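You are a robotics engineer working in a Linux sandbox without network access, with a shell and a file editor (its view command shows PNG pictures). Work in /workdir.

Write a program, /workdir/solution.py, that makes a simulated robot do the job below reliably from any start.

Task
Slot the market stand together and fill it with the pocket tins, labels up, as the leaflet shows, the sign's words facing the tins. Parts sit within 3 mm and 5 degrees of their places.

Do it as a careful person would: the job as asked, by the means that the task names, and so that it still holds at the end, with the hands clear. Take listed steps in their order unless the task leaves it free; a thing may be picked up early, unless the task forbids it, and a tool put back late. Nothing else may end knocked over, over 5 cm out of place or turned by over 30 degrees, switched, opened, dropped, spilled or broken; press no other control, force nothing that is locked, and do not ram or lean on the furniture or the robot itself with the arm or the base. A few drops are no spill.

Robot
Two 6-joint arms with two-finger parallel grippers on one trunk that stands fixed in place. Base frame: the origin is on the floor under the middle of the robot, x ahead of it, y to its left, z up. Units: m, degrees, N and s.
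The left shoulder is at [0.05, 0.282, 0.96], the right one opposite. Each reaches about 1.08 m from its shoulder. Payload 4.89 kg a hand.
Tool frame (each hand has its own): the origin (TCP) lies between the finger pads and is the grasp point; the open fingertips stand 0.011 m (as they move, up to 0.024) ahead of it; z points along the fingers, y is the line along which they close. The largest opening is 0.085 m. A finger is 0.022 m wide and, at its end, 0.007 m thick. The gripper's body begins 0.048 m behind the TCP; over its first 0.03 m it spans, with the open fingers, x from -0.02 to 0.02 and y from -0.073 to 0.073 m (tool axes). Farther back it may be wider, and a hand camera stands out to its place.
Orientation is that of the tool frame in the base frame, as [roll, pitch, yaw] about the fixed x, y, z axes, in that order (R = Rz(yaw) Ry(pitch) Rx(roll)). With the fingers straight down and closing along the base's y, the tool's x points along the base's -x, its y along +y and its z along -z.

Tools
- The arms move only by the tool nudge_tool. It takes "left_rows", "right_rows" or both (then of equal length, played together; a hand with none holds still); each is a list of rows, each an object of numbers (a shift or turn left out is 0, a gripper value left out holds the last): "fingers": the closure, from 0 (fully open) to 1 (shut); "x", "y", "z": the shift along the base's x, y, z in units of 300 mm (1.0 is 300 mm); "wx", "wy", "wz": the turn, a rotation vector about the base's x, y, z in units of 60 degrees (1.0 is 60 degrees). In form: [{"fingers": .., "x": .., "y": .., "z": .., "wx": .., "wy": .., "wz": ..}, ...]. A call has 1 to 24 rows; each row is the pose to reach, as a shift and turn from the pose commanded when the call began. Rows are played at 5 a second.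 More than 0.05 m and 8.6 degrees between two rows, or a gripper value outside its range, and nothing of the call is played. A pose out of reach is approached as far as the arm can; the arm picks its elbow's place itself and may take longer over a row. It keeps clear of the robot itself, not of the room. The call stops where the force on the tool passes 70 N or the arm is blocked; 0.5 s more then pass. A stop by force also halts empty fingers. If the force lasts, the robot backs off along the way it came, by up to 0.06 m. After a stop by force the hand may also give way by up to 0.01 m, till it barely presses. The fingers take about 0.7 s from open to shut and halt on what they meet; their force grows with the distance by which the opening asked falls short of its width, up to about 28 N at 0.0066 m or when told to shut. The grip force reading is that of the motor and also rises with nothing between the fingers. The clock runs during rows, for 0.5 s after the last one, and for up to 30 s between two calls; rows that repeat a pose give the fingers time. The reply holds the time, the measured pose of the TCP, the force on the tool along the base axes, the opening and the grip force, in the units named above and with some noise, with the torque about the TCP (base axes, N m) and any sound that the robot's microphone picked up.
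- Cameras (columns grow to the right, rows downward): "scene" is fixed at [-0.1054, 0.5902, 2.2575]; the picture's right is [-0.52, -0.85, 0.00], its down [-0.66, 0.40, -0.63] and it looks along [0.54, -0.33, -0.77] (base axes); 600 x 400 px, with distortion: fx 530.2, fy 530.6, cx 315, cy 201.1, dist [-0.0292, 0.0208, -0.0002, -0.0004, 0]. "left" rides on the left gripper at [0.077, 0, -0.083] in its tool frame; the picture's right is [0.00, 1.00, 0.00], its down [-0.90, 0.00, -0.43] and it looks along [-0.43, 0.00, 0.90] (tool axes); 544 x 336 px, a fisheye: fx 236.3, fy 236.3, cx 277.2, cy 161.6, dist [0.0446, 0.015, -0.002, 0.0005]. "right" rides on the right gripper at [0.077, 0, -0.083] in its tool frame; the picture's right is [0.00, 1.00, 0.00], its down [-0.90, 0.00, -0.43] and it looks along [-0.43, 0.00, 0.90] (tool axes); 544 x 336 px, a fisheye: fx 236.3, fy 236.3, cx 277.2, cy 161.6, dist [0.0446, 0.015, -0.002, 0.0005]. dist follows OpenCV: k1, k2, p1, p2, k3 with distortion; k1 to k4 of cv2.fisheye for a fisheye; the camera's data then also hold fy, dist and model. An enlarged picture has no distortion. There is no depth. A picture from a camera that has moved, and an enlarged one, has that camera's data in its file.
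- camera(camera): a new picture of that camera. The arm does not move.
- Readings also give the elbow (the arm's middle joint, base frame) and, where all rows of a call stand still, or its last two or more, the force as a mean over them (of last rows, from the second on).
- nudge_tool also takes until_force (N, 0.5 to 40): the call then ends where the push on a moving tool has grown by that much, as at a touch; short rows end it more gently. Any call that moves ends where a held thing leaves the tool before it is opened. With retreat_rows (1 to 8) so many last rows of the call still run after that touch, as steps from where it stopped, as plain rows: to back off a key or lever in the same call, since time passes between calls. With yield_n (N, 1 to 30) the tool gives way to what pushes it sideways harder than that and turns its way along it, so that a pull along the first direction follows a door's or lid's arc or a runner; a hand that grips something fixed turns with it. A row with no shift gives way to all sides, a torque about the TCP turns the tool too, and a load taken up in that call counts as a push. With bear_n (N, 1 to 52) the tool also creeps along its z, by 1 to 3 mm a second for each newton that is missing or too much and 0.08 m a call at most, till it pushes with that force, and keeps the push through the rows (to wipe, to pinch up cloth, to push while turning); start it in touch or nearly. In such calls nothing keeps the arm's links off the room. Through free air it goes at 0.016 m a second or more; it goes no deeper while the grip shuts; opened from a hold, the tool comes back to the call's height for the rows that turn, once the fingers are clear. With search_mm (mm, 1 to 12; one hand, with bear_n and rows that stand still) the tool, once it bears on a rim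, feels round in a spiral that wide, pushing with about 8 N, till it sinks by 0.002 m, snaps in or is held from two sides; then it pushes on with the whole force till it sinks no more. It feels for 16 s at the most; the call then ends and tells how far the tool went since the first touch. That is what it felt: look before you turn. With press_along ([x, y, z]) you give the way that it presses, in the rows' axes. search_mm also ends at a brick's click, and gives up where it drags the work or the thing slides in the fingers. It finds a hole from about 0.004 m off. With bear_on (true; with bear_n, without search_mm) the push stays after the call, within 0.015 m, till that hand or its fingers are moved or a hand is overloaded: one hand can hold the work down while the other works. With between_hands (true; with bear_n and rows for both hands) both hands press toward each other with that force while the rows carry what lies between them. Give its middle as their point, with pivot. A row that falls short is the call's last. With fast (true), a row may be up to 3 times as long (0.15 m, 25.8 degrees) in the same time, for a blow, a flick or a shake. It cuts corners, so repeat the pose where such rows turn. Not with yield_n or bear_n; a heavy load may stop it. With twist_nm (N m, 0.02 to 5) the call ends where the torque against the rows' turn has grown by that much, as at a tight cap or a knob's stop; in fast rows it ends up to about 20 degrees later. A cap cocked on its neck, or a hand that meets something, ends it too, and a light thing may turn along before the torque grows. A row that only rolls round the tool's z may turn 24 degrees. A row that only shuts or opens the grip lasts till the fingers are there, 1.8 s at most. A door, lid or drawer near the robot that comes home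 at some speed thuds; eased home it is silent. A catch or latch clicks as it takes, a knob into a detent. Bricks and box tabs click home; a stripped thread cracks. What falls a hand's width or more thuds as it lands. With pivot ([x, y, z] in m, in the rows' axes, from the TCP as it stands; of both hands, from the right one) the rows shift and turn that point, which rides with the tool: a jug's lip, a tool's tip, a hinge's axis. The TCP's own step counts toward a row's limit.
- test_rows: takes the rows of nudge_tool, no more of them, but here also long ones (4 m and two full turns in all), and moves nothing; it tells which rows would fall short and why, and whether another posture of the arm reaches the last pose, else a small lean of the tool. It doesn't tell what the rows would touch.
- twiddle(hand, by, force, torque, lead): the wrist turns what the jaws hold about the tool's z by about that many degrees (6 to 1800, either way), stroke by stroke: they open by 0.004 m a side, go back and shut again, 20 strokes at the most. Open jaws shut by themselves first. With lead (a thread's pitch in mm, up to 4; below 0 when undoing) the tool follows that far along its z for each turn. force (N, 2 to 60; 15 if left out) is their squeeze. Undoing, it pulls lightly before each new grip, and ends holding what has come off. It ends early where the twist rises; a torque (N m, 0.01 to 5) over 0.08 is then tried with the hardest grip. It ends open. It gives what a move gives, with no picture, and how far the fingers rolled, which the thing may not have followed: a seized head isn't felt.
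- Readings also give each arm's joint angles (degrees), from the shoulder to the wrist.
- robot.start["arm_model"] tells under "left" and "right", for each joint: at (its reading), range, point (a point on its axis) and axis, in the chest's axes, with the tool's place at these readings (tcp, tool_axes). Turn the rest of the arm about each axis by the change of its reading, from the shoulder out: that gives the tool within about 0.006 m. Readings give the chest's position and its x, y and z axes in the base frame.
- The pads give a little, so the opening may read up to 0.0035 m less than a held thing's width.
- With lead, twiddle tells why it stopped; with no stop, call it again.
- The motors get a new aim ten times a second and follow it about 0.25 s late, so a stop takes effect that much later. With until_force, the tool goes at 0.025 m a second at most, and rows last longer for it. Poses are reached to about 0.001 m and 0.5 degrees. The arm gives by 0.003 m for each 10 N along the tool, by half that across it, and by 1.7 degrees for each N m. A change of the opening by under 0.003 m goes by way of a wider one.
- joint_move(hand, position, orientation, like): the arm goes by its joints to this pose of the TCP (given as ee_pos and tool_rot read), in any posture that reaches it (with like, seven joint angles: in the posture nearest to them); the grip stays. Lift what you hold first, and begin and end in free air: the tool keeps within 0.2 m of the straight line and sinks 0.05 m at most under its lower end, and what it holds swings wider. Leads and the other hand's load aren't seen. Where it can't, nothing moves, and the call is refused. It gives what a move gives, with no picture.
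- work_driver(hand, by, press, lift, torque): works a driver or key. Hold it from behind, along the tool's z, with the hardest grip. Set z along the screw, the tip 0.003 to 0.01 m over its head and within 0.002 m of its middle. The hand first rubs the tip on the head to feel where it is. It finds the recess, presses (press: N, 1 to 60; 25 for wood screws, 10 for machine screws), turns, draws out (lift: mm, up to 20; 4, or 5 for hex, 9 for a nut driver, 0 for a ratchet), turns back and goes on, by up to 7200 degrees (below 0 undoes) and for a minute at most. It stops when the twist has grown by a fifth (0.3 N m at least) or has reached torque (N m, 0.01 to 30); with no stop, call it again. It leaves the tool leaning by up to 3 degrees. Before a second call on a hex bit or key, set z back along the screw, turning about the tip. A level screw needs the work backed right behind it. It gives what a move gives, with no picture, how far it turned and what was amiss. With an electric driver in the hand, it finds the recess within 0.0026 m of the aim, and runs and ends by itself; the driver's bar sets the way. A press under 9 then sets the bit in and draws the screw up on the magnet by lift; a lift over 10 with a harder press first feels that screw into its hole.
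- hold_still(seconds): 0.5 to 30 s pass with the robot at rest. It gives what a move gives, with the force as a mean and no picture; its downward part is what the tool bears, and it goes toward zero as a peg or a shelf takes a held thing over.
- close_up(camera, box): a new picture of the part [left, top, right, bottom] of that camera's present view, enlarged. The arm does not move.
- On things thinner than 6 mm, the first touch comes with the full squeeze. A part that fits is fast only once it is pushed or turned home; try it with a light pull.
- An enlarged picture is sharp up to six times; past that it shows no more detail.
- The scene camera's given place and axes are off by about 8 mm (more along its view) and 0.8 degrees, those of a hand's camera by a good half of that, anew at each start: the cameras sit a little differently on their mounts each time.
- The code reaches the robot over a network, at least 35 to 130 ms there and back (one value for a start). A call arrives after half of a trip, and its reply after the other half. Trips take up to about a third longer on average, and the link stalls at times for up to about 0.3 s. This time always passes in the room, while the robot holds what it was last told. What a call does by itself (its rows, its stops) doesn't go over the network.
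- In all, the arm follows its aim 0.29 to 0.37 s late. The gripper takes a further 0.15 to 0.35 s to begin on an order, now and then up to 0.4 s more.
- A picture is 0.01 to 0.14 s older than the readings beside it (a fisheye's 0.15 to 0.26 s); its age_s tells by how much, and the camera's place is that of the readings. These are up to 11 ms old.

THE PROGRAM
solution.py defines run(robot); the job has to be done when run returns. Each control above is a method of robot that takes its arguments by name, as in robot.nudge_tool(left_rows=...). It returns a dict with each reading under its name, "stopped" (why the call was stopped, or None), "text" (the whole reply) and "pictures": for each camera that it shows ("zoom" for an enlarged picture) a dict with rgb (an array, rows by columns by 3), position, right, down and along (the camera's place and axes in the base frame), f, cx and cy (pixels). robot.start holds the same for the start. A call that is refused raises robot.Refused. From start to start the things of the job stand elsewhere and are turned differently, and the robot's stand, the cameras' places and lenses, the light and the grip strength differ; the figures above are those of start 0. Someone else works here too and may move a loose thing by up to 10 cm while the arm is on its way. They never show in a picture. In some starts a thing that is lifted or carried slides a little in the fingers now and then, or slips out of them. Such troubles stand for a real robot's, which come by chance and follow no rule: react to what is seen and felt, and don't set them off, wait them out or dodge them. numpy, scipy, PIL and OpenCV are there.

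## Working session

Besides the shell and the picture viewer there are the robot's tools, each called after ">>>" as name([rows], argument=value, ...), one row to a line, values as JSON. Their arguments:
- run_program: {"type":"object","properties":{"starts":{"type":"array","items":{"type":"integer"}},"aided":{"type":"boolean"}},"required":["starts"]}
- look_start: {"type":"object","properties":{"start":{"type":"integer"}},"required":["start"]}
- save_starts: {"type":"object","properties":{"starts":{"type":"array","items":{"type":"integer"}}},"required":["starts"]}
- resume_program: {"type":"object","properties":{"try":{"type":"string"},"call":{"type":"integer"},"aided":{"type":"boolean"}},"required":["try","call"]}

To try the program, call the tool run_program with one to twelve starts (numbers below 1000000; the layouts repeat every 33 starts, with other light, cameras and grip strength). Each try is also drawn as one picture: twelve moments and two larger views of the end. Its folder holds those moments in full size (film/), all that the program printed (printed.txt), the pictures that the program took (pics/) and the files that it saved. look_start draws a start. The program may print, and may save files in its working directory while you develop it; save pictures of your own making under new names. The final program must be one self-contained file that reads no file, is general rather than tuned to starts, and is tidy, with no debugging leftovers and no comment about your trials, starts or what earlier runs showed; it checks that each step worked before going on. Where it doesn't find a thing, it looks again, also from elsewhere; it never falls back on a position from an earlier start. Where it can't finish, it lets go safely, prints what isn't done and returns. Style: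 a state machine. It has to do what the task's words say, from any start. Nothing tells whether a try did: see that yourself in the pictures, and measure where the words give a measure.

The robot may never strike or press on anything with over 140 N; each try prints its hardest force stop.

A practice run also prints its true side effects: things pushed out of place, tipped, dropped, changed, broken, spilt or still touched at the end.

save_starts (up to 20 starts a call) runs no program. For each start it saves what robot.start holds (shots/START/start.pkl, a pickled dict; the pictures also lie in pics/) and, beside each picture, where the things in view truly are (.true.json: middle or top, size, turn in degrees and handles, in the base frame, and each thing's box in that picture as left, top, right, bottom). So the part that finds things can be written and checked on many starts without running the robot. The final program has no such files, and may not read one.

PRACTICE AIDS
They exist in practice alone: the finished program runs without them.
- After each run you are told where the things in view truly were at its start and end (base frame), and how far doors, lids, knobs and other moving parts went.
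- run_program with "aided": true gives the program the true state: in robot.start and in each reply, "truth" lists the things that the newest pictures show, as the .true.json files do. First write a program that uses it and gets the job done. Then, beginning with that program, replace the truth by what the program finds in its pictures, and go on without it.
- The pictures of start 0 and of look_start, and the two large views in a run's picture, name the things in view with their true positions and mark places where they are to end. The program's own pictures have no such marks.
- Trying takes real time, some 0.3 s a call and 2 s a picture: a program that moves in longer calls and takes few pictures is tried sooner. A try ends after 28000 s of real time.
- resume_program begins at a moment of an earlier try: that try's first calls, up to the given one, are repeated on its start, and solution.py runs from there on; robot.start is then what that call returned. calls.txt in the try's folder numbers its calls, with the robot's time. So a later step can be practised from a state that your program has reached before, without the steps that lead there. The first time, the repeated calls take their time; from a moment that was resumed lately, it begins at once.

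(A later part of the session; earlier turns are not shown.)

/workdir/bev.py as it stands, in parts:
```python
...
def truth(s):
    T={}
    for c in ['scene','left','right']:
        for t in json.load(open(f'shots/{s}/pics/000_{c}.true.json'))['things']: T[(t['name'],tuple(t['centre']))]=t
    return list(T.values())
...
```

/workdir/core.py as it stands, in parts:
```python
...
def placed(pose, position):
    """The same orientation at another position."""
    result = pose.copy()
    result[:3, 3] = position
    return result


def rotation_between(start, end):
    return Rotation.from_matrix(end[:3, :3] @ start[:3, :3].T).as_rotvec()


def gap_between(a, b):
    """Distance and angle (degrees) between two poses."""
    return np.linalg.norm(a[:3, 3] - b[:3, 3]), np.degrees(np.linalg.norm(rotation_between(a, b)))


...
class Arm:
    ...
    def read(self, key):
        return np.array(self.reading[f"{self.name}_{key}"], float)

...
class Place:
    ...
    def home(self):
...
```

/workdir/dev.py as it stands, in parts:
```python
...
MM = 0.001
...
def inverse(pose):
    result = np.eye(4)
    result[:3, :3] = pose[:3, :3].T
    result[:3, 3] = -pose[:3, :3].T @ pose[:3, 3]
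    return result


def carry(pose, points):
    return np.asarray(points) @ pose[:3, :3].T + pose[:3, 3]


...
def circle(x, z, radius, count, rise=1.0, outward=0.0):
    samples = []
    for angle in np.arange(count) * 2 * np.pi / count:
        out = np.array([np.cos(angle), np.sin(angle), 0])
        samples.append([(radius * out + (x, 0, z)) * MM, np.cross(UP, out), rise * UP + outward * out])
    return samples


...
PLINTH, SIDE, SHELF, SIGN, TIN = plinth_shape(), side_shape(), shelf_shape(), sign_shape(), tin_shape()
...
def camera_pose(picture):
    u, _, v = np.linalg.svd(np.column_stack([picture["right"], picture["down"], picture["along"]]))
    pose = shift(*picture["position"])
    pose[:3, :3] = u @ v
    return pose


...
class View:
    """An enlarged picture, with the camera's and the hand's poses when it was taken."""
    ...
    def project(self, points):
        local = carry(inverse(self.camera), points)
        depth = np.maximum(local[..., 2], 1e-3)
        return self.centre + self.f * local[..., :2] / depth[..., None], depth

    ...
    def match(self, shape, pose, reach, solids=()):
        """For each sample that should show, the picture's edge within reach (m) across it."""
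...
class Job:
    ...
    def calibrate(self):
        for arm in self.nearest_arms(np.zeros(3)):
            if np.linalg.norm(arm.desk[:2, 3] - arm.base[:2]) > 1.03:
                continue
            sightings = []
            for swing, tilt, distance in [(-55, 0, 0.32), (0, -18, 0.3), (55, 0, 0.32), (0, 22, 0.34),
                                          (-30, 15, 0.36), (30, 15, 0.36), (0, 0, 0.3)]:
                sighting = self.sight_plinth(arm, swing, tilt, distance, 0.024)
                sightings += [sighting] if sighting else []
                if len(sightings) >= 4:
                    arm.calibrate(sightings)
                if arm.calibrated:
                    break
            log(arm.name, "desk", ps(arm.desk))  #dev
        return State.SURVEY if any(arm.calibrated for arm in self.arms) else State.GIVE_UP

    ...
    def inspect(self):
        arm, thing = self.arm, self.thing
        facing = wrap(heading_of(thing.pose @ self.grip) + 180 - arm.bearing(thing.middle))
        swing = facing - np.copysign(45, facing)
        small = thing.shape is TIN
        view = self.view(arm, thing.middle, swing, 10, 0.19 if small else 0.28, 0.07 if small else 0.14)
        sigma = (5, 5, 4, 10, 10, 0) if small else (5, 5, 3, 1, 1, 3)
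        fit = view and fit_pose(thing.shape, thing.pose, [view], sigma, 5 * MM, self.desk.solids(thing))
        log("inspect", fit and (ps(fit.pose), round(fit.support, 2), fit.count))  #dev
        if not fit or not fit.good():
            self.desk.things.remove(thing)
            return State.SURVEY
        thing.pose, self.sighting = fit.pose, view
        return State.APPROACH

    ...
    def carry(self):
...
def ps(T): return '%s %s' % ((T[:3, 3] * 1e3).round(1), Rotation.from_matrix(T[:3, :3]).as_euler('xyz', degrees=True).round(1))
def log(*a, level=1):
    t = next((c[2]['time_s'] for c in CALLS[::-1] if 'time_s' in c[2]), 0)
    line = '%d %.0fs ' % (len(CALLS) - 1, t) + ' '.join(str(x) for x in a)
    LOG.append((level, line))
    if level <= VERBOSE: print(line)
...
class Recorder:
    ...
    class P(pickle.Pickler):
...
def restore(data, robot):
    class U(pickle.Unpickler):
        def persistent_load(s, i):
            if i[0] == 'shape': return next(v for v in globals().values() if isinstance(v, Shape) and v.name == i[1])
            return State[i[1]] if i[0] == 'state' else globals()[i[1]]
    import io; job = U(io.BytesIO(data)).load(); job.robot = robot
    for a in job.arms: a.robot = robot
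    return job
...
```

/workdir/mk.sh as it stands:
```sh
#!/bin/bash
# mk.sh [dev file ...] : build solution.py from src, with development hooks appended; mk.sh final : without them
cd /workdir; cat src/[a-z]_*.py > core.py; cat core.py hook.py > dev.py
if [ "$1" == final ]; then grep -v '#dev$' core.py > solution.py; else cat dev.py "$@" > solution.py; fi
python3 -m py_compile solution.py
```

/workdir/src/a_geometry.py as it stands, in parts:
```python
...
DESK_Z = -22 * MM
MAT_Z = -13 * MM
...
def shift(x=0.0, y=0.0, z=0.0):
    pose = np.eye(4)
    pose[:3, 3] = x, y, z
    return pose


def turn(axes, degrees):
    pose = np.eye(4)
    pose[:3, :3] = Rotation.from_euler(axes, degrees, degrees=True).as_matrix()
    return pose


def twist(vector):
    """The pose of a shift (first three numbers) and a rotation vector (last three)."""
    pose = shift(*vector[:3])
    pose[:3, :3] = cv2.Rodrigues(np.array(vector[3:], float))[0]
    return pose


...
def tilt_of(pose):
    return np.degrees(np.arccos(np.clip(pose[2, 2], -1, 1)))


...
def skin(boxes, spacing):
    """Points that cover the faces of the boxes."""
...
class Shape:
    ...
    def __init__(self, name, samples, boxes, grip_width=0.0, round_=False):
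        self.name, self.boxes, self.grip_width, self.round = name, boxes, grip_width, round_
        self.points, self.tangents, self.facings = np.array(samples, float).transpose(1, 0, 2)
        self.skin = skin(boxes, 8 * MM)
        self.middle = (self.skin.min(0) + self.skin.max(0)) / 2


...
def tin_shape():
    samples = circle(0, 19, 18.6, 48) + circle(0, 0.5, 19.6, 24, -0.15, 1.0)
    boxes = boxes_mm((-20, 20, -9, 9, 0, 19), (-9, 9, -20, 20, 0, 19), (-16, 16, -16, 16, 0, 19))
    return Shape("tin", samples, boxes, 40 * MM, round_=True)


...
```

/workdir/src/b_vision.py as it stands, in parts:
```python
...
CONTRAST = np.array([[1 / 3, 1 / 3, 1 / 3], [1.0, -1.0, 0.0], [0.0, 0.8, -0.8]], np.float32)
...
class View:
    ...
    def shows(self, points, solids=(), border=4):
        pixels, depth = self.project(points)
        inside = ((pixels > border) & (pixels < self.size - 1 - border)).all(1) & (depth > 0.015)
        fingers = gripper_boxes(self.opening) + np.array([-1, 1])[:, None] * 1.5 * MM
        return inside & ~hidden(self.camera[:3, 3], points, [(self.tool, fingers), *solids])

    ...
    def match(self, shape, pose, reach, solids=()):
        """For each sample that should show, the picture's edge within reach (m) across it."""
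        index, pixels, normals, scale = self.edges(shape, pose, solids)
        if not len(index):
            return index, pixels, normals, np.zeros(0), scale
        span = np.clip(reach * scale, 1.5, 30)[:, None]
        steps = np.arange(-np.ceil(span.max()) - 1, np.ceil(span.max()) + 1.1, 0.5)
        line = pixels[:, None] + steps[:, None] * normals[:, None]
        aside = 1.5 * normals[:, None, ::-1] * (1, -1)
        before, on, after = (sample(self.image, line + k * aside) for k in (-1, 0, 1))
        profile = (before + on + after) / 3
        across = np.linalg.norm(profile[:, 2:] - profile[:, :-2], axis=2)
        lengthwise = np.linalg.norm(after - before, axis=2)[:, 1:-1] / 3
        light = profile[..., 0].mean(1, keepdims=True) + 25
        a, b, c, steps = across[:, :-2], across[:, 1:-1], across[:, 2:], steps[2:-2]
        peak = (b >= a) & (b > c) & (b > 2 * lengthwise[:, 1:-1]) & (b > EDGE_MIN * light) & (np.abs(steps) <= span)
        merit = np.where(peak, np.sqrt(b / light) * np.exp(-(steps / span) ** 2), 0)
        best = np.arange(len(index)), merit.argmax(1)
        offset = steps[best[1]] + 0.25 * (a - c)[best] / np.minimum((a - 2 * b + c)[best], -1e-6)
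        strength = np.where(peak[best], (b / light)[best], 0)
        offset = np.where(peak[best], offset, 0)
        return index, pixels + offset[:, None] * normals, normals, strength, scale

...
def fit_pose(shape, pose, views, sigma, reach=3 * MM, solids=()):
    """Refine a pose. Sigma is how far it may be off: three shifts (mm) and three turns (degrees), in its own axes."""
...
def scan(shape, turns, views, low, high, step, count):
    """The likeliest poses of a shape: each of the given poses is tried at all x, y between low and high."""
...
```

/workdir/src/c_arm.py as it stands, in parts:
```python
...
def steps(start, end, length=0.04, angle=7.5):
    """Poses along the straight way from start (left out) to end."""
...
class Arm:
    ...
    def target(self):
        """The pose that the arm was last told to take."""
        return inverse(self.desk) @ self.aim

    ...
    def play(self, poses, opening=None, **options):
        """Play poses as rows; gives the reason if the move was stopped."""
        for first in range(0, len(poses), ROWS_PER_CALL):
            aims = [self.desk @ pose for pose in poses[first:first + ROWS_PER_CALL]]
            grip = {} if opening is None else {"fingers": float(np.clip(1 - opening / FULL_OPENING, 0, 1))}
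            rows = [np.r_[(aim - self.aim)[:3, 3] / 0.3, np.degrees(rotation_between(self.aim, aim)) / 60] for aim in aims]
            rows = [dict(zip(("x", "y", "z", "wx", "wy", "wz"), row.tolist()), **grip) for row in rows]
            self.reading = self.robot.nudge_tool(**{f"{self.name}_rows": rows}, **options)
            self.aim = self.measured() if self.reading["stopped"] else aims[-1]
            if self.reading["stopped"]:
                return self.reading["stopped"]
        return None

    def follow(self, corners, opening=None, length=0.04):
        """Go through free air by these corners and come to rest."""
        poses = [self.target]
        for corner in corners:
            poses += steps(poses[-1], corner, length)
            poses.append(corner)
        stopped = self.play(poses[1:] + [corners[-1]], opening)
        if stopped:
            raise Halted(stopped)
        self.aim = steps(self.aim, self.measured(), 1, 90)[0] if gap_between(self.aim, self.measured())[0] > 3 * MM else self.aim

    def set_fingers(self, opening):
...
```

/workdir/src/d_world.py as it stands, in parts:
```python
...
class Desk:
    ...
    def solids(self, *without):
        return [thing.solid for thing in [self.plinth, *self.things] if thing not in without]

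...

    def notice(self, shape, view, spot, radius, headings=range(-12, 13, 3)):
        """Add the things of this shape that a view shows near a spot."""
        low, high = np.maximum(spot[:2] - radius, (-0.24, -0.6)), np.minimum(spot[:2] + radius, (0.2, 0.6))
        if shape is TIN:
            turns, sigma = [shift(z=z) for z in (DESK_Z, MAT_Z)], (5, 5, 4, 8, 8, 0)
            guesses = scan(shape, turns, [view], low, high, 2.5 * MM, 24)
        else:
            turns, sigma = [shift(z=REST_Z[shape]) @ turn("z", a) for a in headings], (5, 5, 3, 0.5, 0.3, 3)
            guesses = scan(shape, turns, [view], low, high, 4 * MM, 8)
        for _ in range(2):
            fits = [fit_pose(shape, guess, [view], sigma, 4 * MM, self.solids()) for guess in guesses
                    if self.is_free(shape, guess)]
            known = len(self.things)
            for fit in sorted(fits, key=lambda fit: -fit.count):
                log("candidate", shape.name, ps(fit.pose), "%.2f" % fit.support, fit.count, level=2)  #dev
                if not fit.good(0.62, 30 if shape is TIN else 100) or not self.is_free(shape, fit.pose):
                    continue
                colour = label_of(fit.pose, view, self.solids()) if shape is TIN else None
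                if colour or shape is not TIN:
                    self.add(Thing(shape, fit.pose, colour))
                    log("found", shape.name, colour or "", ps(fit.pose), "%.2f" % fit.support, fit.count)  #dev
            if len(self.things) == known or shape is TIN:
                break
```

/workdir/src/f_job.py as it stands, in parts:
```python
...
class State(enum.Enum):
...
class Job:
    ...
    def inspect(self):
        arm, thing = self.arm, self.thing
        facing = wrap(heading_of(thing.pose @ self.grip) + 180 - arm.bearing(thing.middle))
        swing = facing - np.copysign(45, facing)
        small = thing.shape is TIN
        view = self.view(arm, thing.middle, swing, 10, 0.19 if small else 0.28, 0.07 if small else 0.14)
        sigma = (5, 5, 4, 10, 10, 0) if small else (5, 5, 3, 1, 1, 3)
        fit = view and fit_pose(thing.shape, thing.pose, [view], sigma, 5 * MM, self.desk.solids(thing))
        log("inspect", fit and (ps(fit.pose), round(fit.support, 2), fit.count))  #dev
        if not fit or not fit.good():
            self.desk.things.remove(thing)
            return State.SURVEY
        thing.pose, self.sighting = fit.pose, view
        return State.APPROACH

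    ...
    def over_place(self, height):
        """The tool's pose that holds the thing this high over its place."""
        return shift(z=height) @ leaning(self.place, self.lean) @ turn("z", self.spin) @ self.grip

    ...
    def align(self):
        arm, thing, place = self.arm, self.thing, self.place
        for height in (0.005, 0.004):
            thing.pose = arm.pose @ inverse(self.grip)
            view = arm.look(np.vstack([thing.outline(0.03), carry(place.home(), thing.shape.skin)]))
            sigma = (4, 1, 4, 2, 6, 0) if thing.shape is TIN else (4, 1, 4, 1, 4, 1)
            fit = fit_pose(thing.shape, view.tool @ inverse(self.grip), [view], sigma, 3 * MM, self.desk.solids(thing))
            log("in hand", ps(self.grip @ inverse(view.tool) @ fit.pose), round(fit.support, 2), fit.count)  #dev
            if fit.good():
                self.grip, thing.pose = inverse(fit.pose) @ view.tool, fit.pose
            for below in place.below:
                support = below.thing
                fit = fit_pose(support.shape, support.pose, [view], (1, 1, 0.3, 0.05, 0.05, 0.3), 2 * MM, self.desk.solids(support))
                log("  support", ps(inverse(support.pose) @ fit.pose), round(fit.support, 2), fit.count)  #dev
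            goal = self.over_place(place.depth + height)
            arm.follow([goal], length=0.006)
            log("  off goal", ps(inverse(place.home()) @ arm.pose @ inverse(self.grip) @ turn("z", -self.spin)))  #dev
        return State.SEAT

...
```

>>> run_program(starts=[0])

```text
start 0: the program ran to its end; ended at 127 s after 59 calls; force stops 0; side effects: none; picture: runs/009_start0/film.png
truly, at the start (base frame, m): stand plinth middle [0.838, 0.002, 0.751], turned -90.0 degrees; stepped side middle [0.837, -0.368, 0.825], turned -90.0 degrees; stepped side middle [0.837, -0.42, 0.825], turned -90.0 degrees; tin shelf middle [0.831, 0.391, 0.762], turned -2.0 degrees; calendula pocket tin middle [0.659, -0.327, 0.749], turned 8.0 degrees; calendula pocket tin middle [0.65, -0.254, 0.749], turned -79.0 degrees; calendula pocket tin middle [0.913, -0.19, 0.758], turned -16.0 degrees; tin shelf middle [0.827, 0.313, 0.762], turned -2.0 degrees; comfrey pocket tin middle [0.729, -0.168, 0.758], turned 1.0 degrees; comfrey pocket tin middle [0.808, -0.184, 0.758], turned 25.0 degrees; comfrey pocket tin middle [0.913, -0.25, 0.758], turned 84.0 degrees; tin shelf middle [0.824, 0.235, 0.762], turned -2.0 degrees; lavender pocket tin middle [0.661, 0.027, 0.749], turned -20.0 degrees; lavender pocket tin middle [0.759, -0.297, 0.758], turned 113.0 degrees; lavender pocket tin middle [0.913, -0.31, 0.758], turned -176.0 degrees; green sign middle [0.821, 0.165, 0.78], turned -2.0 degrees
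truly, at the end (base frame, m): stand plinth middle [0.838, 0.002, 0.751], turned -90.0 degrees; stepped side middle [0.837, -0.368, 0.825], turned -90.0 degrees; stepped side middle [0.837, -0.42, 0.825], turned -90.0 degrees; tin shelf middle [0.831, 0.391, 0.762], turned -2.0 degrees; calendula pocket tin middle [0.659, -0.327, 0.749], turned 8.0 degrees; calendula pocket tin middle [0.65, -0.254, 0.749], turned -79.0 degrees; calendula pocket tin middle [0.913, -0.19, 0.758], turned -16.0 degrees; tin shelf middle [0.827, 0.313, 0.762], turned -2.0 degrees; comfrey pocket tin middle [0.729, -0.168, 0.758], turned 1.0 degrees; comfrey pocket tin middle [0.808, -0.184, 0.758], turned 25.0 degrees; comfrey pocket tin middle [0.913, -0.25, 0.758], turned 84.0 degrees; tin shelf middle [0.824, 0.235, 0.762], turned -2.0 degrees; lavender pocket tin middle [0.661, 0.027, 0.749], turned -20.0 degrees; lavender pocket tin middle [0.759, -0.297, 0.758], turned 113.0 degrees; lavender pocket tin middle [0.913, -0.31, 0.758], turned -176.0 degrees; green sign middle [0.821, 0.165, 0.78], turned -2.0 degrees
Not done
59 127s cpu 33 s
```

```bash
cd /workdir; cat > lg.sh <<'E'
#!/bin/bash
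# lg.sh run [grep pattern] : the level 0/1 log of a run
d=$(ls -d /workdir/runs/$1* | tail -1); grep -h '^[01]|' $d/log.txt | cut -c3- | grep -v ' == ' | grep -E "${2:-.}" | sed -e 's/  */ /g' -e 's/\[ /[/g' -e "s/np.float64//g" -e "s/np.int64//g"
E
chmod +x lg.sh; ./lg.sh 009
```

```text
3 12s left plinth ('[-5.9 4.8 13.1] [0. -0.1 0.1]', (0.95), (304))
5 18s left plinth ('[7.6 0.4 -0.1] [-0.1 -0.2 0. ]', (1.0), (319))
7 21s left plinth ('[-0.1 -0.5 0.4] [0.1 -0.1 -0. ]', (0.99), (311))
9 25s left plinth ('[-5. -6.6 -0.3] [0.1 0.1 -0. ]', (0.94), (297))
11 29s left plinth ('[-3.4 1.7 -3.7] [0. -0.1 0. ]', (0.96), (308))
11 29s left calibration [-2.8 2.6 12.3] [0.1 -0.4 0.3] residual 0.21
11 29s left desk [837.7 2.1 762.8] [0. 0. -0.3]
14 37s right plinth ('[3.8 -8.6 -3.1] [-0.3 0.3 0. ]', (1.0), (315))
16 41s right plinth ('[4.7 -10.1 -2.9] [-0.4 -0.1 0. ]', (0.99), (313))
18 45s right plinth ('[6. -11. -2.9] [-0.2 -0.4 0. ]', (0.99), (317))
20 48s right plinth ('[1.5 -11.8 -3.8] [-0.4 -0. -0.1]', (0.95), (304))
20 48s right calibration [-0.7 -2. 7.6] [-0.1 0.2 0.4] residual 0.15
20 48s right desk [839.7 0.7 762.6] [0. 0. -0.1]
22 52s found side [-0.7 -422.3 -12.9] [-0.2 -0. -0.1] 0.84 305
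22 52s found side [-0.6 -369.9 -12.9] [0.1 -0. 0.1] 0.80 290
22 52s found tin lavender [75.2 -312. -12.6] [0.7 -2.1 -0. ] 1.00 56
22 52s found tin lavender [-77.5 -300. -12.7] [0.1 -3.7 -0. ] 1.00 51
22 52s found tin calendula [-188.2 -256.9 -22.1] [-1.1 1.9 -0. ] 0.94 51
22 52s found tin calendula [-177.2 -333.2 -15.3] [-5.6 -3.2 0.2] 1.00 48
22 52s found tin comfrey [-29.8 -185.7 -14.2] [-2.8 -0.3 0. ] 0.88 46
22 52s found tin comfrey [81.6 -248. -22.3] [-1.8 1.4 -0. ] 0.97 33
24 57s found tin calendula [75.3 -192.6 -12.3] [0.5 -2.7 -0. ] 1.00 55
24 57s found tin comfrey [-107.8 -168.9 -25.4] [-3.4 2.6 -0.1] 1.00 48
27 65s found sign [-17.2 162.7 -12.2] [-0. 0. -2.4] 0.87 151
27 65s found tin lavender [-177. 25. -20.9] [-1.8 -3.1 0. ] 0.96 46
29 69s found shelf [-15.1 233.4 -4.4] [-0.1 -0. -2.4] 0.96 254
29 69s found shelf [-11.8 311.4 -4.4] [0. -0. -2.4] 1.00 234
29 69s found shelf [-8.6 389.3 -4.4] [0. -0. -2.4] 0.86 229
29 69s left side cost 2.7 ('right', '[-0.7 -422.3 -12.9] [-0.2 -0. -0.1]', '[26. -0. 82.] [-180. 30. -180.]')
30 74s inspect None
32 77s found side [-1. -423.2 -12.9] [-0.7 -0. -0.5] 0.88 321
39 89s left side cost 2.1 ('right', '[-1. -423.2 -12.9] [-0.7 -0. -0.5]', '[26. 0. 82.] [-180. 30. -180.]')
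40 92s inspect None
42 96s found side [-0.5 -422.6 -13. ] [-0.1 -0. -0.1] 0.82 296
49 108s left side cost 2.1 ('right', '[-0.5 -422.6 -13. ] [-0.1 -0. -0.1]', '[26. 0. 82.] [180. 30. 180.]')
50 111s inspect None
59 127s found side [-0.9 -423.2 -12.7] [-0.4 -0. -0.3] 0.82 300
59 127s left side cost 2.0 ('right', '[-0.9 -423.2 -12.7] [-0.4 -0. -0.3]', '[26. 0. 82.] [180. 30. 180.]')
59 127s inspect None
59 127s cpu 33 s
```

```bash
cd /workdir && sed -i 's/facing = wrap(heading_of(thing.pose @ self.grip) + 180 - arm.bearing/facing = wrap(heading_of(thing.pose @ self.grip) - arm.bearing/; s/(55, 0, 0.32), (0, 22, 0.34)/(55, 0, 0.32), (0, 30, 0.34)/' src/f_job.py && ./mk.sh && cat > off.py <<'E'
from dev import *
import dev,glob,re
from PIL import Image
class Run:
    def __init__(s,name):
        s.dir=sorted(glob.glob('/workdir/runs/%s*'%name))[-1]; d=pickle.load(open(s.dir+'/record.pkl','rb')); s.calls,s.snaps=d['calls'],d['snaps']
        files=sorted(glob.glob(s.dir+'/pics/*_zoom.png')); zs=[i for i,c in enumerate(s.calls) if c[0]=='close_up']
        s.files=dict(zip(zs,files[-len(zs):] if zs else []))
    def job(s,call=1e9): return restore([x for x in s.snaps if x[0]<=call][-1][2],None)
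    def view(s,i):
        name=s.calls[i][1]['camera']; arm=[a for a in s.job().arms if a.name==name][0]
        pic=dict(s.calls[i][2]['pictures']['zoom']); pic['rgb']=np.array(Image.open(s.files[i]).convert('RGB'))
        w=next(c[2][name+'_grip_width'] for c in s.calls[:i][::-1] if name+'_grip_width' in c[2])
        return View(pic,inverse(arm.desk)@camera_pose(pic)@inverse(arm.mount),arm.eye,min(max(w,0),.085))
def overlay(view,items,solids=(),sc=1):
    im=cv2.resize(view.rgb,None,fx=sc,fy=sc,interpolation=cv2.INTER_CUBIC) if sc!=1 else view.rgb.copy()
    for shape,pose in items:
        index,found,_,st,scale=view.match(shape,pose,0.8*MM,solids); px=view.project(carry(pose,shape.points[index]))[0]
        ok=(st>0)&(np.linalg.norm(px-found,axis=1)<np.maximum(1.2,.6*MM*scale))
        for p,o in zip(px,ok): cv2.circle(im,tuple((((p+.5)*sc-.5)*16).astype(int)),18,(0,80,255) if o else (255,0,0),-1,cv2.LINE_AA,4)
    return im[::-1,::-1]
def crop(view,im,point,half,sc=1):
    c=view.project(np.array([point]))[0][0]; c=((view.size-1-c)+.5)*sc
    return cv2.getRectSubPix(np.ascontiguousarray(im),(2*half,2*half),tuple(map(float,c)))
def sheet(ims,cols,name='pics/m.png',sc=1):
    ims=[cv2.resize(np.ascontiguousarray(i),None,fx=sc,fy=sc,interpolation=cv2.INTER_AREA) for i in ims]
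    while len(ims)%cols: ims.append(ims[0]*0)
    cv2.imwrite(name,np.vstack([np.hstack(ims[i:i+cols]) for i in range(0,len(ims),cols)])[...,::-1])
E
cat > t1.py <<'E'
from off import *
r=Run('009'); print(list(r.files))
job=r.job(29); v=r.view(22); v2=r.view(24)
tins=[t for t in job.desk.things if t.shape is TIN]
ims=[overlay(v,[(t.shape,t.pose) for t in job.desk.things]),overlay(v2,[(t.shape,t.pose) for t in job.desk.things])]
c=[crop(w,overlay(w,[(TIN,tins[k].pose)],sc=3),tins[k].middle,136,3) for w,k in ((v,0),(v,3),(v,5),(v2,7))]
sheet(ims+[np.vstack([np.hstack(c[:2]),np.hstack(c[2:])])],3)
E
python3 t1.py
```

```text
[3, 5, 7, 9, 11, 14, 16, 18, 20, 22, 24, 27, 29, 32, 34, 37, 39, 42, 44, 47, 49, 52, 54, 57, 59]
```

View /workdir/pics/m.png

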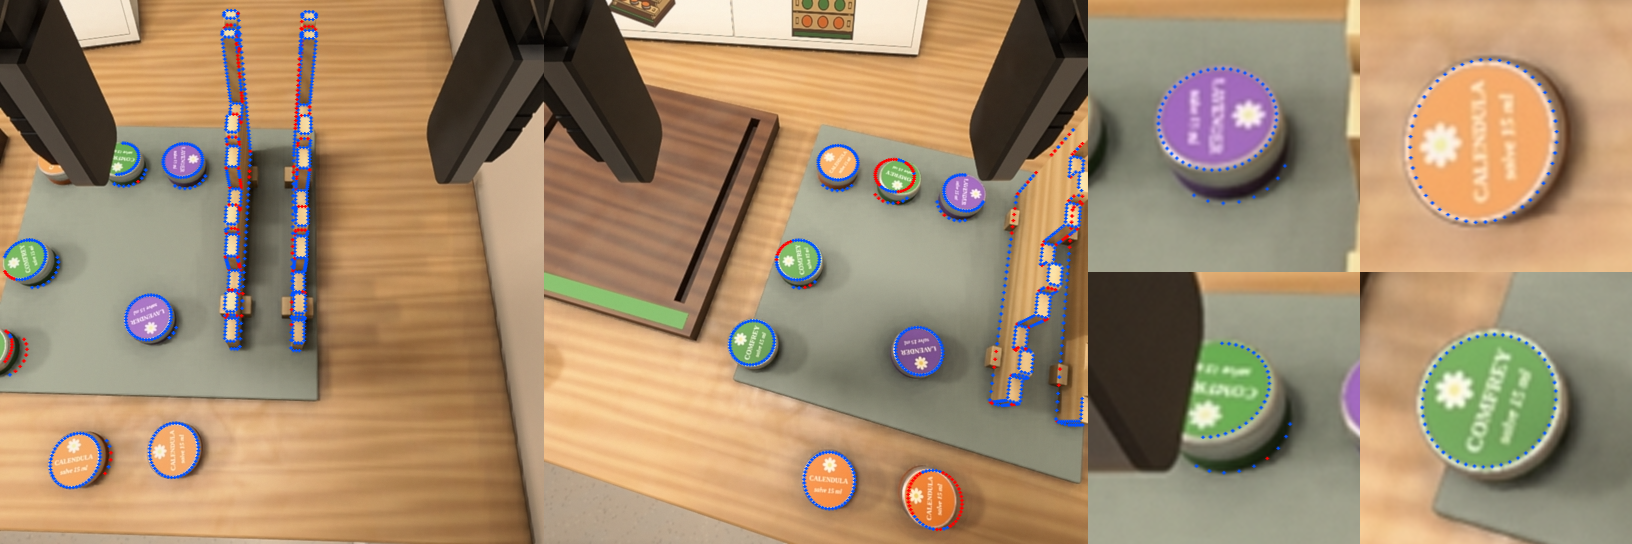

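```bash
cd /workdir && python3 - <<'E'
p='src/a_geometry.py'; s=open(p).read()
s=s.replace('''        self.skin = skin(boxes, 8 * MM)
''','''        self.rising = round_ & (self.facings[:, 2] == 1)  # a label's edge, which is lighter outside
        self.skin = skin(boxes, 8 * MM)
''')
s=s.replace("circle(0, 19, 18.6, 48) + circle(0, 0.5, 19.6, 24, -0.15, 1.0)","circle(0, 19, 18.3, 48) + circle(0, 1.0, 19.3, 24, -0.15, 1.0)")
open(p,'w').write(s)
p='src/b_vision.py'; s=open(p).read()
s=s.replace('''        merit = np.where(''','''        peak &= ~shape.rising[index, None] | (profile[:, 3:-1, 0] > profile[:, 1:-3, 0])
        merit = np.where(''')
open(p,'w').write(s)
E
./mk.sh; cat > t1.py <<'E'
from off import *
from bev import truth
r=Run('009'); job=r.job(29)
T=[t for t in truth(0) if t['name'].endswith('tin')]
for i in (22,24,27):
    v=r.view(i)
    for t in T:
        c=np.array(t['centre'])-[.838,.002,.762+.0095]
        if v.shows(carry(shift(*c),TIN.points[:48])).mean()<.6: continue
        out=[]
        for z in (DESK_Z,MAT_Z):
            e=v.camera[:3,3]; top=c+[0,0,.019]; p=e+(top-e)*(z+.019-e[2])/(top[2]-e[2])-[0,0,.019]
            f=fit_pose(TIN,shift(*p),[v],(5,5,8,8,8,0),4*MM); out.append('%s %4.1f %.2f'%((f.pose[:3,3]-c)*1e3,tilt_of(f.pose),f.support))
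        print(i,t['name'][:8],c*1e3,out)
S=pickle.load(open('runs/006_start0/shots.pkl','rb')); H=pickle.load(open('cal0.pkl','rb'))
mount=shift(.077,0,-.083); mount[:3,:3]=np.column_stack([[0,1,0],[-.9024,0,-.4309],[-.4309,0,.9024]])
s=S[13];P,c=H[s['hand']]; desk=shift(*P[:3])@turn('z',np.degrees(P[3])); v=View(s,inverse(desk)@camera_pose(s)@inverse(mount),mount@twist(c[:6]),0.085)
f=fit_pose(TIN,shift(-.109,-.170,MAT_Z),[v],(5,5,5,5,5,0),3*MM); print(ps(f.pose),f.shares); sheet([overlay(v,[(TIN,f.pose)],sc=1.5)],1)
E
python3 t1.py
```

```text
22 calendul [-179.  -329.   -22.5] ['[-0.   0.5 -8.4]  4.8 0.96', '[ 0.8 -2.  -1.8]  8.3 0.92']
22 calendul [-188.  -256.   -22.5] ['[ 0.3  1.6 -5.3]  4.2 0.94', '[ 0.7 -1.3  0.4]  5.7 0.89']
22 comfrey  [ -30.  -186.   -13.5] ['[ 3.7  6.  -8.3]  1.1 0.89', '[ 0.4  0.3 -0.8]  2.9 0.98']
22 lavender [ -79.  -299.   -13.5] ['[  3.4   3.8 -10.7]  0.3 0.94', '[ 1.   0.4 -3.9]  3.7 0.98']
22 lavender [  75.  -312.   -13.5] ['[ 5.5  1.9 -6.1]  0.0 0.61', '[-0.4 -0.6  1.5]  1.7 0.66']
24 calendul [-179.  -329.   -22.5] ['[-0.2 -2.  -6.5]  1.6 0.90', '[ 0.6  0.1 -1.9]  4.6 0.90']
24 calendul [-188.  -256.   -22.5] ['[ 0.3 -0.4 -9.6]  3.2 1.00', '[ 1.5  0.2 -6.2]  6.2 1.00']
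24 calendul [  75.  -192.   -13.5] ['[ 5.4  0.4 -8.9]  2.6 0.27', '[-0.2 -0.6  0.7]  2.3 0.25']
24 comfrey  [-109.  -170.   -13.5] ['[  1.6   1.8 -11.6]  1.3 1.00', '[ 0.7  0.5 -8. ]  3.6 1.00']
24 comfrey  [ -30.  -186.   -13.5] ['[  4.2   1.2 -11.1]  1.9 0.93', '[ 1.2 -0.3 -5.1]  4.7 0.96']
24 comfrey  [  75.  -252.   -13.5] ['[ 6.2 -1.1 -7.9]  1.0 0.98', '[ 1.  -0.7 -1.2]  3.0 1.00']
24 lavender [ -79.  -299.   -13.5] ['[  2.3  -2.6 -10.2]  1.3 1.00', '[ 0.6 -1.3 -5.9]  4.1 1.00']
24 lavender [  75.  -312.   -13.5] ['[ 5.3 -1.7 -7.6]  2.7 0.76', '[-0.3 -0.6  1. ]  2.0 0.85']
27 calendul [  75.  -192.   -13.5] ['[ 6.9 -7.6 -8.6]  3.5 0.30', '[-0.7 -0.   1.4]  1.9 0.30']
27 comfrey  [  75.  -252.   -13.5] ['[ 6.7 -9.5 -6.6]  0.1 0.84', '[-0.8 -0.6  1.5]  1.1 0.84']
27 lavender [-177.    25.   -22.5] ['[ 0.1 -1.5 -7.4]  3.6 0.83', '[-0.3  2.5  3.8]  8.0 0.63']
[-109.4 -170.   -13.2] [-0.5  0.  -0. ] [np.float64(1.0)]
```

View /workdir/pics/m.png

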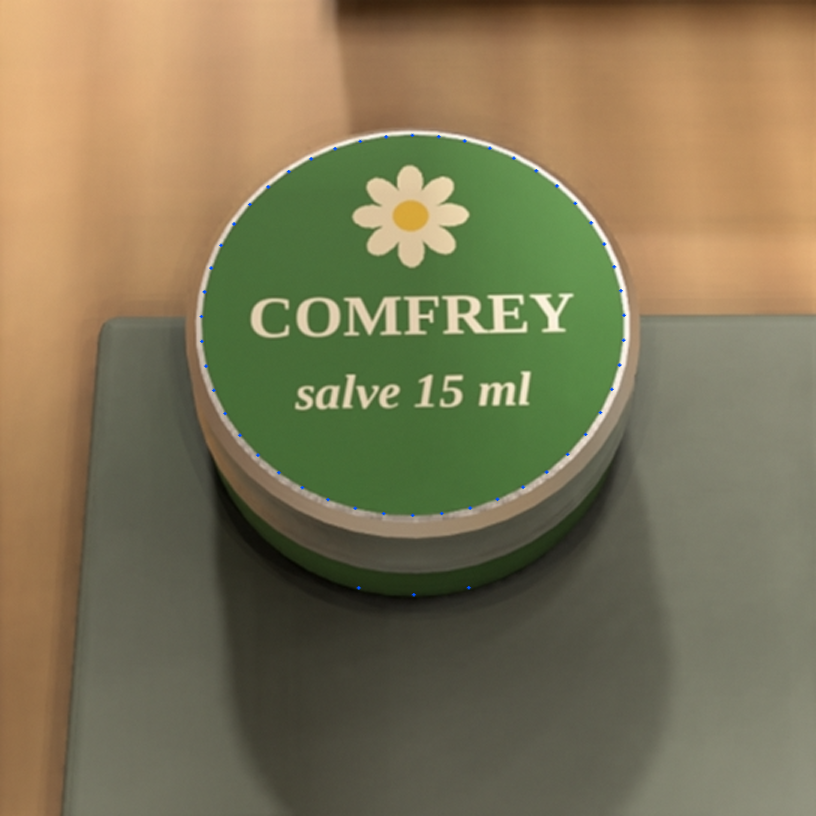

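```bash
cd /workdir && python3 - <<'E'
p='src/b_vision.py'; s=open(p).read()
s=s.replace('''        peak &= ~shape.rising[index, None] | (profile[:, 3:-1, 0] > profile[:, 1:-3, 0])
''','''        whiteness = (profile @ np.linalg.inv(CONTRAST).T).min(2)
        peak &= ~shape.rising[index, None] | (whiteness[:, 3:-1] > whiteness[:, 1:-3])
''')
open(p,'w').write(s)
p='src/a_geometry.py'; s=open(p).read(); s=s.replace("which is lighter outside","which is whiter outside"); open(p,'w').write(s)
p='src/f_job.py'; s=open(p).read()
s=s.replace('''        sigma = (5, 5, 4, 10, 10, 0) if small else (5, 5, 3, 1, 1, 3)
        fit = view and fit_pose(thing.shape, thing.pose, [view], sigma, 5 * MM, self.desk.solids(thing))
''','''        fit = view and self.desk.refind(thing, view)
''')
open(p,'w').write(s)
p='src/d_world.py'; s=open(p).read()
s=s.replace('''    def notice(''','''    def refind(self, thing, view):
        """The best fit of a thing near where it was last seen."""
        guesses, sigma = [thing.pose], (5, 5, 3, 1, 1, 3)
        if thing.shape is TIN:
            sigma, at = (5, 5, 8, 15, 15, 0), thing.pose[:2, 3]
            guesses += [guess for z in (DESK_Z, MAT_Z)
                        for guess in scan(TIN, [shift(z=z)], [view], at - 0.014, at + 0.014, 2 * MM, 1)]
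        fits = [fit_pose(thing.shape, guess, [view], sigma, 4 * MM, self.solids(thing)) for guess in guesses]
        return max(fits, key=lambda fit: fit.count)

    def notice(''')
open(p,'w').write(s)
E
./mk.sh; python3 t1.py | cut -c1-100 | grep -E 'calendul \[  75|^\['
```

```text
24 calendul [  75.  -192.   -13.5] ['[ 4.8  0.7 -5. ]  0.8 0.55', '[-1.1 -0.6  2.7]  2.0 0.61']
27 calendul [  75.  -192.   -13.5] ['[ 6.5 -7.2 -5.8]  0.7 0.72', '[-1.1  0.2  2.4]  0.7 0.72']
[-109.4 -170.   -13.2] [-0.5  0.  -0. ] [np.float64(1.0)]
```

>>> run_program(starts=[0])

```text
start 0: the program ran to its end; ended at 111 s after 50 calls; force stops 0; side effects: none; picture: runs/010_start0/film.png
truly, at the start (base frame, m): stand plinth middle [0.838, 0.002, 0.751], turned -90.0 degrees; stepped side middle [0.837, -0.368, 0.825], turned -90.0 degrees; stepped side middle [0.837, -0.42, 0.825], turned -90.0 degrees; tin shelf middle [0.831, 0.391, 0.762], turned -2.0 degrees; calendula pocket tin middle [0.659, -0.327, 0.749], turned 8.0 degrees; calendula pocket tin middle [0.65, -0.254, 0.749], turned -79.0 degrees; calendula pocket tin middle [0.913, -0.19, 0.758], turned -16.0 degrees; tin shelf middle [0.827, 0.313, 0.762], turned -2.0 degrees; comfrey pocket tin middle [0.729, -0.168, 0.758], turned 1.0 degrees; comfrey pocket tin middle [0.808, -0.184, 0.758], turned 25.0 degrees; comfrey pocket tin middle [0.913, -0.25, 0.758], turned 84.0 degrees; tin shelf middle [0.824, 0.235, 0.762], turned -2.0 degrees; lavender pocket tin middle [0.661, 0.027, 0.749], turned -20.0 degrees; lavender pocket tin middle [0.759, -0.297, 0.758], turned 113.0 degrees; lavender pocket tin middle [0.913, -0.31, 0.758], turned -176.0 degrees; green sign middle [0.821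, 0.165, 0.78], turned -2.0 degrees
truly, at the end (base frame, m): stand plinth middle [0.838, 0.002, 0.751], turned -90.0 degrees; stepped side middle [0.837, -0.369, 0.825], turned -90.0 degrees; stepped side middle [0.849, 0.098, 0.838], turned -90.0 degrees; tin shelf middle [0.831, 0.391, 0.762], turned -2.0 degrees; calendula pocket tin middle [0.659, -0.327, 0.749], turned 8.0 degrees; calendula pocket tin middle [0.65, -0.254, 0.749], turned -79.0 degrees; calendula pocket tin middle [0.913, -0.191, 0.758], turned -16.0 degrees; tin shelf middle [0.827, 0.313, 0.762], turned -2.0 degrees; comfrey pocket tin middle [0.729, -0.168, 0.758], turned 1.0 degrees; comfrey pocket tin middle [0.808, -0.185, 0.758], turned 25.0 degrees; comfrey pocket tin middle [0.913, -0.251, 0.758], turned 84.0 degrees; tin shelf middle [0.824, 0.235, 0.762], turned -2.0 degrees; lavender pocket tin middle [0.661, 0.027, 0.749], turned -20.0 degrees; lavender pocket tin middle [0.759, -0.297, 0.758], turned 113.0 degrees; lavender pocket tin middle [0.913, -0.311, 0.758], turned -176.0 degrees; green sign middle [0.821, 0.165, 0.78], turned -2.0 degrees
Not done
50 111s cpu 32 s
```

```bash
cd /workdir; ./lg.sh 010 | grep -v -E 'plinth|found'
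```

```text
11 31s left calibration [-2.5 2.6 12.2] [0.1 -0.4 0.2] residual 0.23
11 31s left desk [837.7 2.1 762.9] [0. 0. -0.2]
20 50s right calibration [-0.2 -1.7 6.8] [-0.1 0.1 0.4] residual 0.17
20 50s right desk [839.6 0.7 763.5] [0. 0. -0.1]
29 70s left side cost 2.7 ('right', '[-0.2 -422.5 -12.9] [-0.2 -0. -0.1]', '[26. 0. 82.] [-180. 30. -180.]')
32 77s inspect ('[-0.1 -421.8 -13. ] [0.1 -0.1 -0. ]', (0.84), (305))
34 79s approach [-0.6 -421.8 -13.1] [0.1 0.1 -0.1] [83. 94.] 532
36 83s grasp None [-0.8 -1.8 1.7] [0.2 -0.2 0. ] [-0.7 -0. -0.4]
37 85s closed 9.1 27.4 [-1. -0.7 1.7] [-0.1 -0.2 0.1] [-0.5 2.1 -0.2]
38 88s lifted None 9.1 [-0.2 -0.1 -1.9]
38 88s carry 0.3264000773984179 0 0 3
41 100s in hand [-0.3 -0.5 1. ] [0.6 -0.7 -0.1] 0.93 93
41 100s support [-1. 0.4 -0.1] [0. 0. -0.1] 0.99 68
42 102s off goal [1.8 -1. 16. ] [-0.1 -0. 0.2]
43 102s in hand [0.1 -0.1 0. ] [-0. -0.1 -0.1] 0.89 88
43 102s support [-1.1 0.2 -0.2] [0. 0. -0.1] 0.98 62
44 104s off goal [2. -1.1 14.8] [-0.2 -0.1 0.2]
45 106s seat stopped in row 6 (right hand): the force on the tool changed by as much as was asked; the commanded pose now lies on the row's line, as far along as the tool got [3.2 -1.8 12.9] [-0.2 -0.6 0.2] [0.4 -0.3 -0.3] [2. -5. -1.]
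46 107s released 15.6 [1. 0. -0.6]
50 111s verify [-3.7 -2.4 5.3] [-0.6 3.6 -0.2] [71. 21.] 244
50 111s cpu 32 s
```

```bash
cd /workdir && cat > t2.py <<'E'
from off import *
import sys
r=Run(sys.argv[1]); h=sys.argv[2]
M=lambda x: placed(turn('xyz',x[h+'_tool_rot']),x[h+'_ee_pos'])
cmd=M(r.calls[0][2])
for i,(n,k,rep) in enumerate(r.calls):
    rows=k.get(h+'_rows')
    if rows:
        v=np.array([rows[-1].get(a,0) for a in('x','y','z','wx','wy','wz')]); cmd=placed(twist(np.r_[0,0,0,np.radians(v[3:]*60)])@cmd,cmd[:3,3]+v[:3]*.3)
        m=M(rep); print(i,len(rows),'move',(v[:3]*300).round(),'at',(m[:3,3]*1e3).round(),'err',(m-cmd)[:3,3]*1e3,np.degrees(rotation_between(cmd,m)),'F',np.array(rep[h+'_force']),(rep['stopped'] or '')[:20])
    elif h+'_ee_pos' in rep and i>0 and abs((M(rep)-cmd)[:3,3]).max()>0: pass
E
python3 t2.py 010 right | sed -e 's/  */ /g'; python3 t2.py 010 left | sed -e 's/  */ /g'; python3 -c "
from off import *
r=Run('010'); print(r.calls[45][2]['text'])"
```

```text
1 7 move [-103. -101. 111.] at [ 440. -338. 1100.] err [-0.1 1.5 -0.2] [ 0. 0. -0.1] F [-0.4 -0.8 -0.3] 
13 16 move [ 338. 378. -122.] at [780. 41. 979.] err [1.1 2.6 1.2] [0.2 0. 0.1] F [-1.3 0.5 -0.3] 
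15 10 move [ 19. -50. -16.] at [797. -12. 962.] err [ 0.4 -0.9 0.6] [ 0.2 -0.1 -0. ] F [0.4 0.7 0.1] 
17 10 move [ 29. -40. 15.] at [825. -51. 978.] err [-1.2 -0.4 0.2] [-0.2 -0.2 -0. ] F [-0.5 0.7 1.2] 
19 11 move [-173. -37. -25.] at [656. -89. 954.] err [ 2.3 -0.5 1.7] [0.1 0.2 0.1] F [0.1 0.1 0.5] 
21 11 move [ 92. -312. 60.] at [ 744. -402. 1014.] err [-1.2 -2. 1.5] [0. 0. 0.] F [-0.1 0.4 0.9] 
23 7 move [ 3. 184. 0.] at [ 750. -216. 1013.] err [ 1.8 -0.6 -0.3] [ 0.1 -0.2 -0.1] F [-0.5 -0.2 0.2] 
25 11 move [-308. -123. 86.] at [ 440. -339. 1101.] err [ 0.5 -0.8 1.2] [0.1 0.1 0. ] F [-0.2 -0.2 -0.6] 
31 11 move [ 322. -88. -109.] at [ 763. -430. 992.] err [ 1.3 -3.3 1.3] [ 0.1 0.1 -0.2] F [0.7 0.3 0.4] 
33 6 move [ 77. 6. -115.] at [ 837. -419. 876.] err [-1.9 1.1 0.4] [ 0.2 0.2 -0.1] F [-0.3 -0.7 0.3] 
35 3 move [ 12. -2. -17.] at [ 851. -423. 859.] err [-0.4 -0.3 1.3] [-0. -0. -0.2] F [ 0.6 0.4 -0.8] 
36 9 move [ 15. -0. -26.] at [ 866. -423. 831.] err [-0.4 -0.7 -0.7] [-0. -0. -0.2] F [-0.7 0. -0.4] 
37 3 move [0. 0. 0.] at [ 866. -422. 831.] err [-0.3 0.4 -0.6] [ 0.3 -0. -0.1] F [-0.5 2.1 -0.2] 
38 8 move [ 0. 0. 40.] at [ 866. -423. 872.] err [-0.3 -0.4 0. ] [-0. -0. -0.2] F [-0.2 -0.1 -1.9] 
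39 21 move [-29. 383. 54.] at [839. -39. 927.] err [1.9 0.9 0.8] [-0.1 0.3 -0.3] F [-0.1 0.3 -1.9] 
40 11 move [ 40. 137. -60.] at [875. 97. 866.] err [-1.1 0.5 -0.1] [ 0. -0.1 -0.3] F [-0.7 -0.4 -1.5] 
42 6 move [ 1. 1. -18.] at [878. 99. 847.] err [-0.2 0.5 -0.6] [0. 0.2 0.2] F [-0.1 -0.4 -0.7] 
44 3 move [ 0. 0. -1.] at [878. 99. 846.] err [-0.2 0.4 -0.7] [-0. 0.1 0.1] F [-0.6 0.2 -1.7] 
45 12 move [ 0. 0. -18.] at [878. 98. 844.] err [ 0.3 -0.3 15.6] [-0. -0.4 0.1] F [ 0.4 -0.3 -0.3] stopped in row 6 (ri
46 3 move [0. 0. 0.] at [878. 98. 844.] err [ 0.4 -0.3 15.6] [ 0.2 -0. 0.1] F [ 1. 0. -0.6] 
47 6 move [-25. 0. 43.] at [853. 98. 887.] err [ 0.1 -0.5 14.7] [ 0.2 -0. 0.1] F [-0.8 0.6 0.1] 
49 7 move [-91. -58. 125.] at [ 761. 44. 1013.] err [-0.4 3. 16. ] [ 0.1 -0.3 0. ] F [ 0. -0.7 0.3] 
2 9 move [ 181. -193. 11.] at [ 740. 59. 1074.] err [-0.4 1.9 0.9] [ 0.1 -0.3 0. ] F [-0.5 0.4 0.6] 
4 10 move [ 86. 13. -95.] at [824. 71. 978.] err [-2.2 1.2 0.5] [-0.2 -0.1 0. ] F [ 0.5 -0.3 0.2] 
6 10 move [-27. -42. -15.] at [798. 27. 963.] err [-1.3 -0.5 -0.3] [0. 0. 0.] F [0.7 0.9 0.7] 
8 10 move [-19. -46. 15.] at [780. -20. 977.] err [ 0.1 -1.6 -0.8] [0.2 0.1 0.1] F [-0.1 0.1 -0.3] 
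10 11 move [-127. 123. -24.] at [654. 108. 953.] err [ 0.4 2.1 -1.5] [-0.1 -0. 0.3] F [-0.4 0.3 0.3] 
12 11 move [-213. 234. 146.] at [ 440. 340. 1101.] err [ 0.4 -0.2 0.6] [-0. 0.1 0.1] F [0.9 0.6 0.1] 
26 12 move [ 242. -270. -83.] at [ 682. 71. 1014.] err [-0.5 1.8 -2.2] [ 0. -0.1 -0.1] F [-0.2 -0.7 0.1] 
28 9 move [ 92. 229. 0.] at [ 775. 298. 1015.] err [ 0.7 -0.6 -1.6] [ 0. 0.1 -0.1] F [ 0.1 -0.3 0.2] 
30 11 move [-334. 41. 83.] at [ 440. 341. 1100.] err [-0.1 1.6 -0.1] [-0. -0.1 -0.2] F [0. 0. 0.1] 
time_s: 105.5
left_ee_pos: [0.4405, 0.3413, 1.0996]
left_tool_rot: [-180.0, 0.1, 179.7]
left_force: [-0.6, 0.2, -0.3]
left_ft_torque: [0.0, -0.06, 0.02]
left_grip_width: 0.0853
left_grip_force: 0.1
left_joint angles: [-8.5, -17.4, 0.0, 110.9, 93.6, 90.0, -8.7]
left_elbow: [-0.0645, 0.3938, 1.3687]
right_ee_pos: [0.8782, 0.098, 0.8443]
right_tool_rot: [-179.3, 30.1, -179.5]
right_force: [0.4, -0.3, -0.3]
right_ft_torque: [0.02, -0.05, -0.01]
right_grip_width: 0.0088
right_grip_force: 27.9
right_joint angles: [27.9, 68.0, 0.0, 38.5, 133.4, 104.0, 24.2]
right_elbow: [0.4048, -0.2319, 1.1193]
right joints allow a turn about the tool's z of: [150.0, -200.0]
chest position: [0.0001, 0.0001, 0.96]
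chest axes: [[1.0, 0.0, 0.0], [0.0, 1.0, 0.0], [0.0, 0.0, 1.0]]
stopped in row 6 (right hand): the force on the tool changed by as much as was asked; the commanded pose now lies on the row's line, as far along as the tool got
```

```bash
cd /workdir && python3 - <<'E'
p='src/c_arm.py'; s=open(p).read()
s=s.replace('''            self.aim = self.measured() if self.reading["stopped"] else aims[-1]
            if self.reading["stopped"]:
                return self.reading["stopped"]
        return None
''','''            stopped = self.reading["stopped"]
            if stopped:
                self.aim = self.stopped_aim([self.aim, *aims], stopped)
                return stopped
            self.aim = aims[-1]
        return None

    def stopped_aim(self, aims, reason):
        """What the arm is told to hold after a stop: a pose on the rows' line, or else the one it has."""
        measured = self.measured()
        line = [pose for a, b in zip(aims, aims[1:]) for pose in [a, *steps(a, b, 0.2 * MM, 0.1)]] if "row's line" in reason else []
        return min(line, key=lambda pose: gap_between(pose, measured)[0], default=measured)
''')
s=s.replace('''        self.aim = steps(self.aim, self.measured(), 1, 90)[0] if gap_between(self.aim, self.measured())[0] > 3 * MM else self.aim
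''','''
    def toward(self, goal, gain=1.0):
        """The last order, changed by what the hand is short of the goal."""
        change = twist(np.r_[0, 0, 0, gain * rotation_between(self.pose, goal)])
        return placed(change @ self.target, self.target[:3, 3] + gain * (goal - self.pose)[:3, 3])

    def settle(self, goal):
        """Take out what is left between the hand and a goal close by."""
        for _ in range(4):
            distance, angle = gap_between(self.pose, goal)
            log("    settle", (self.pose - goal)[:3, 3] * 1e3, np.degrees(rotation_between(goal, self.pose)), level=2)  #dev
            if distance < 0.45 * MM and angle < 0.25:
                break
            self.follow([self.toward(goal, 0.8)])
''')
open(p,'w').write(s)
p='src/f_job.py'; s=open(p).read()
s=s.replace('''            arm.follow([goal], length=0.006)
''','''            arm.follow([goal], length=0.006)
            arm.settle(goal)
''')
s=s.replace("(55, 0, 0.32), (0, 30, 0.34)","(55, 0, 0.32), (0, 22, 0.34)")
open(p,'w').write(s)
E
cat > exp2.py <<'E'
def rel(job): return ps(inverse(job.place.home()) @ job.arm.pose @ inverse(job.grip) @ turn("z", -job.spin))
def seat(self):
    arm, place = self.arm, self.place
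    for dx, dy in [(0,0),(0,1),(0,-1),(0,1.8),(0,-1.8),(1.2,0),(-1.2,0),(2.2,0),(-2.2,0),(0,0)]:
        top = shift(dx*MM,dy*MM) @ self.over_place(place.depth+0.003)
        arm.follow([top]); arm.settle(top); a=rel(self)
        goal = shift(z=-place.depth-0.005) @ arm.target
        stopped = arm.play(steps(arm.target, goal, 0.003) + [goal] * 2, until_force=8)
        log('try',dx,dy,a,'->',bool(stopped),rel(self),arm.force)
        if (dx,dy)==(0,0):
            g=shift(z=-0.003)@arm.target; arm.play([g]*3); log('  pressed',rel(self),arm.force,arm.read('ft_torque')*100)
        up=shift(z=self.over_place(place.depth+0.003)[2,3]-arm.target[2,3])@arm.target
        s=arm.play(steps(arm.target,up,0.003)+[up],until_force=10); log('  up',s and s[:60],arm.force)
    top=self.over_place(place.depth+0.003); arm.follow([top]); arm.settle(top)
    goal = shift(z=-place.depth-0.005) @ arm.target
    stopped = arm.play(steps(arm.target, goal, 0.003) + [goal] * 2, until_force=8)
    arm.play([arm.target]*4,bear_n=15,press_along=[0,0,-1]); log('bear',rel(self),arm.force,arm.reading['text'].split('\n')[-2:])
    return State.RELEASE
Job.seat=seat
_choose=Job.choose
Job.choose=lambda s: State.DONE if s.desk.places[0].thing else _choose(s)
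E
./mk.sh exp2.py
```

```text
(no output)
```

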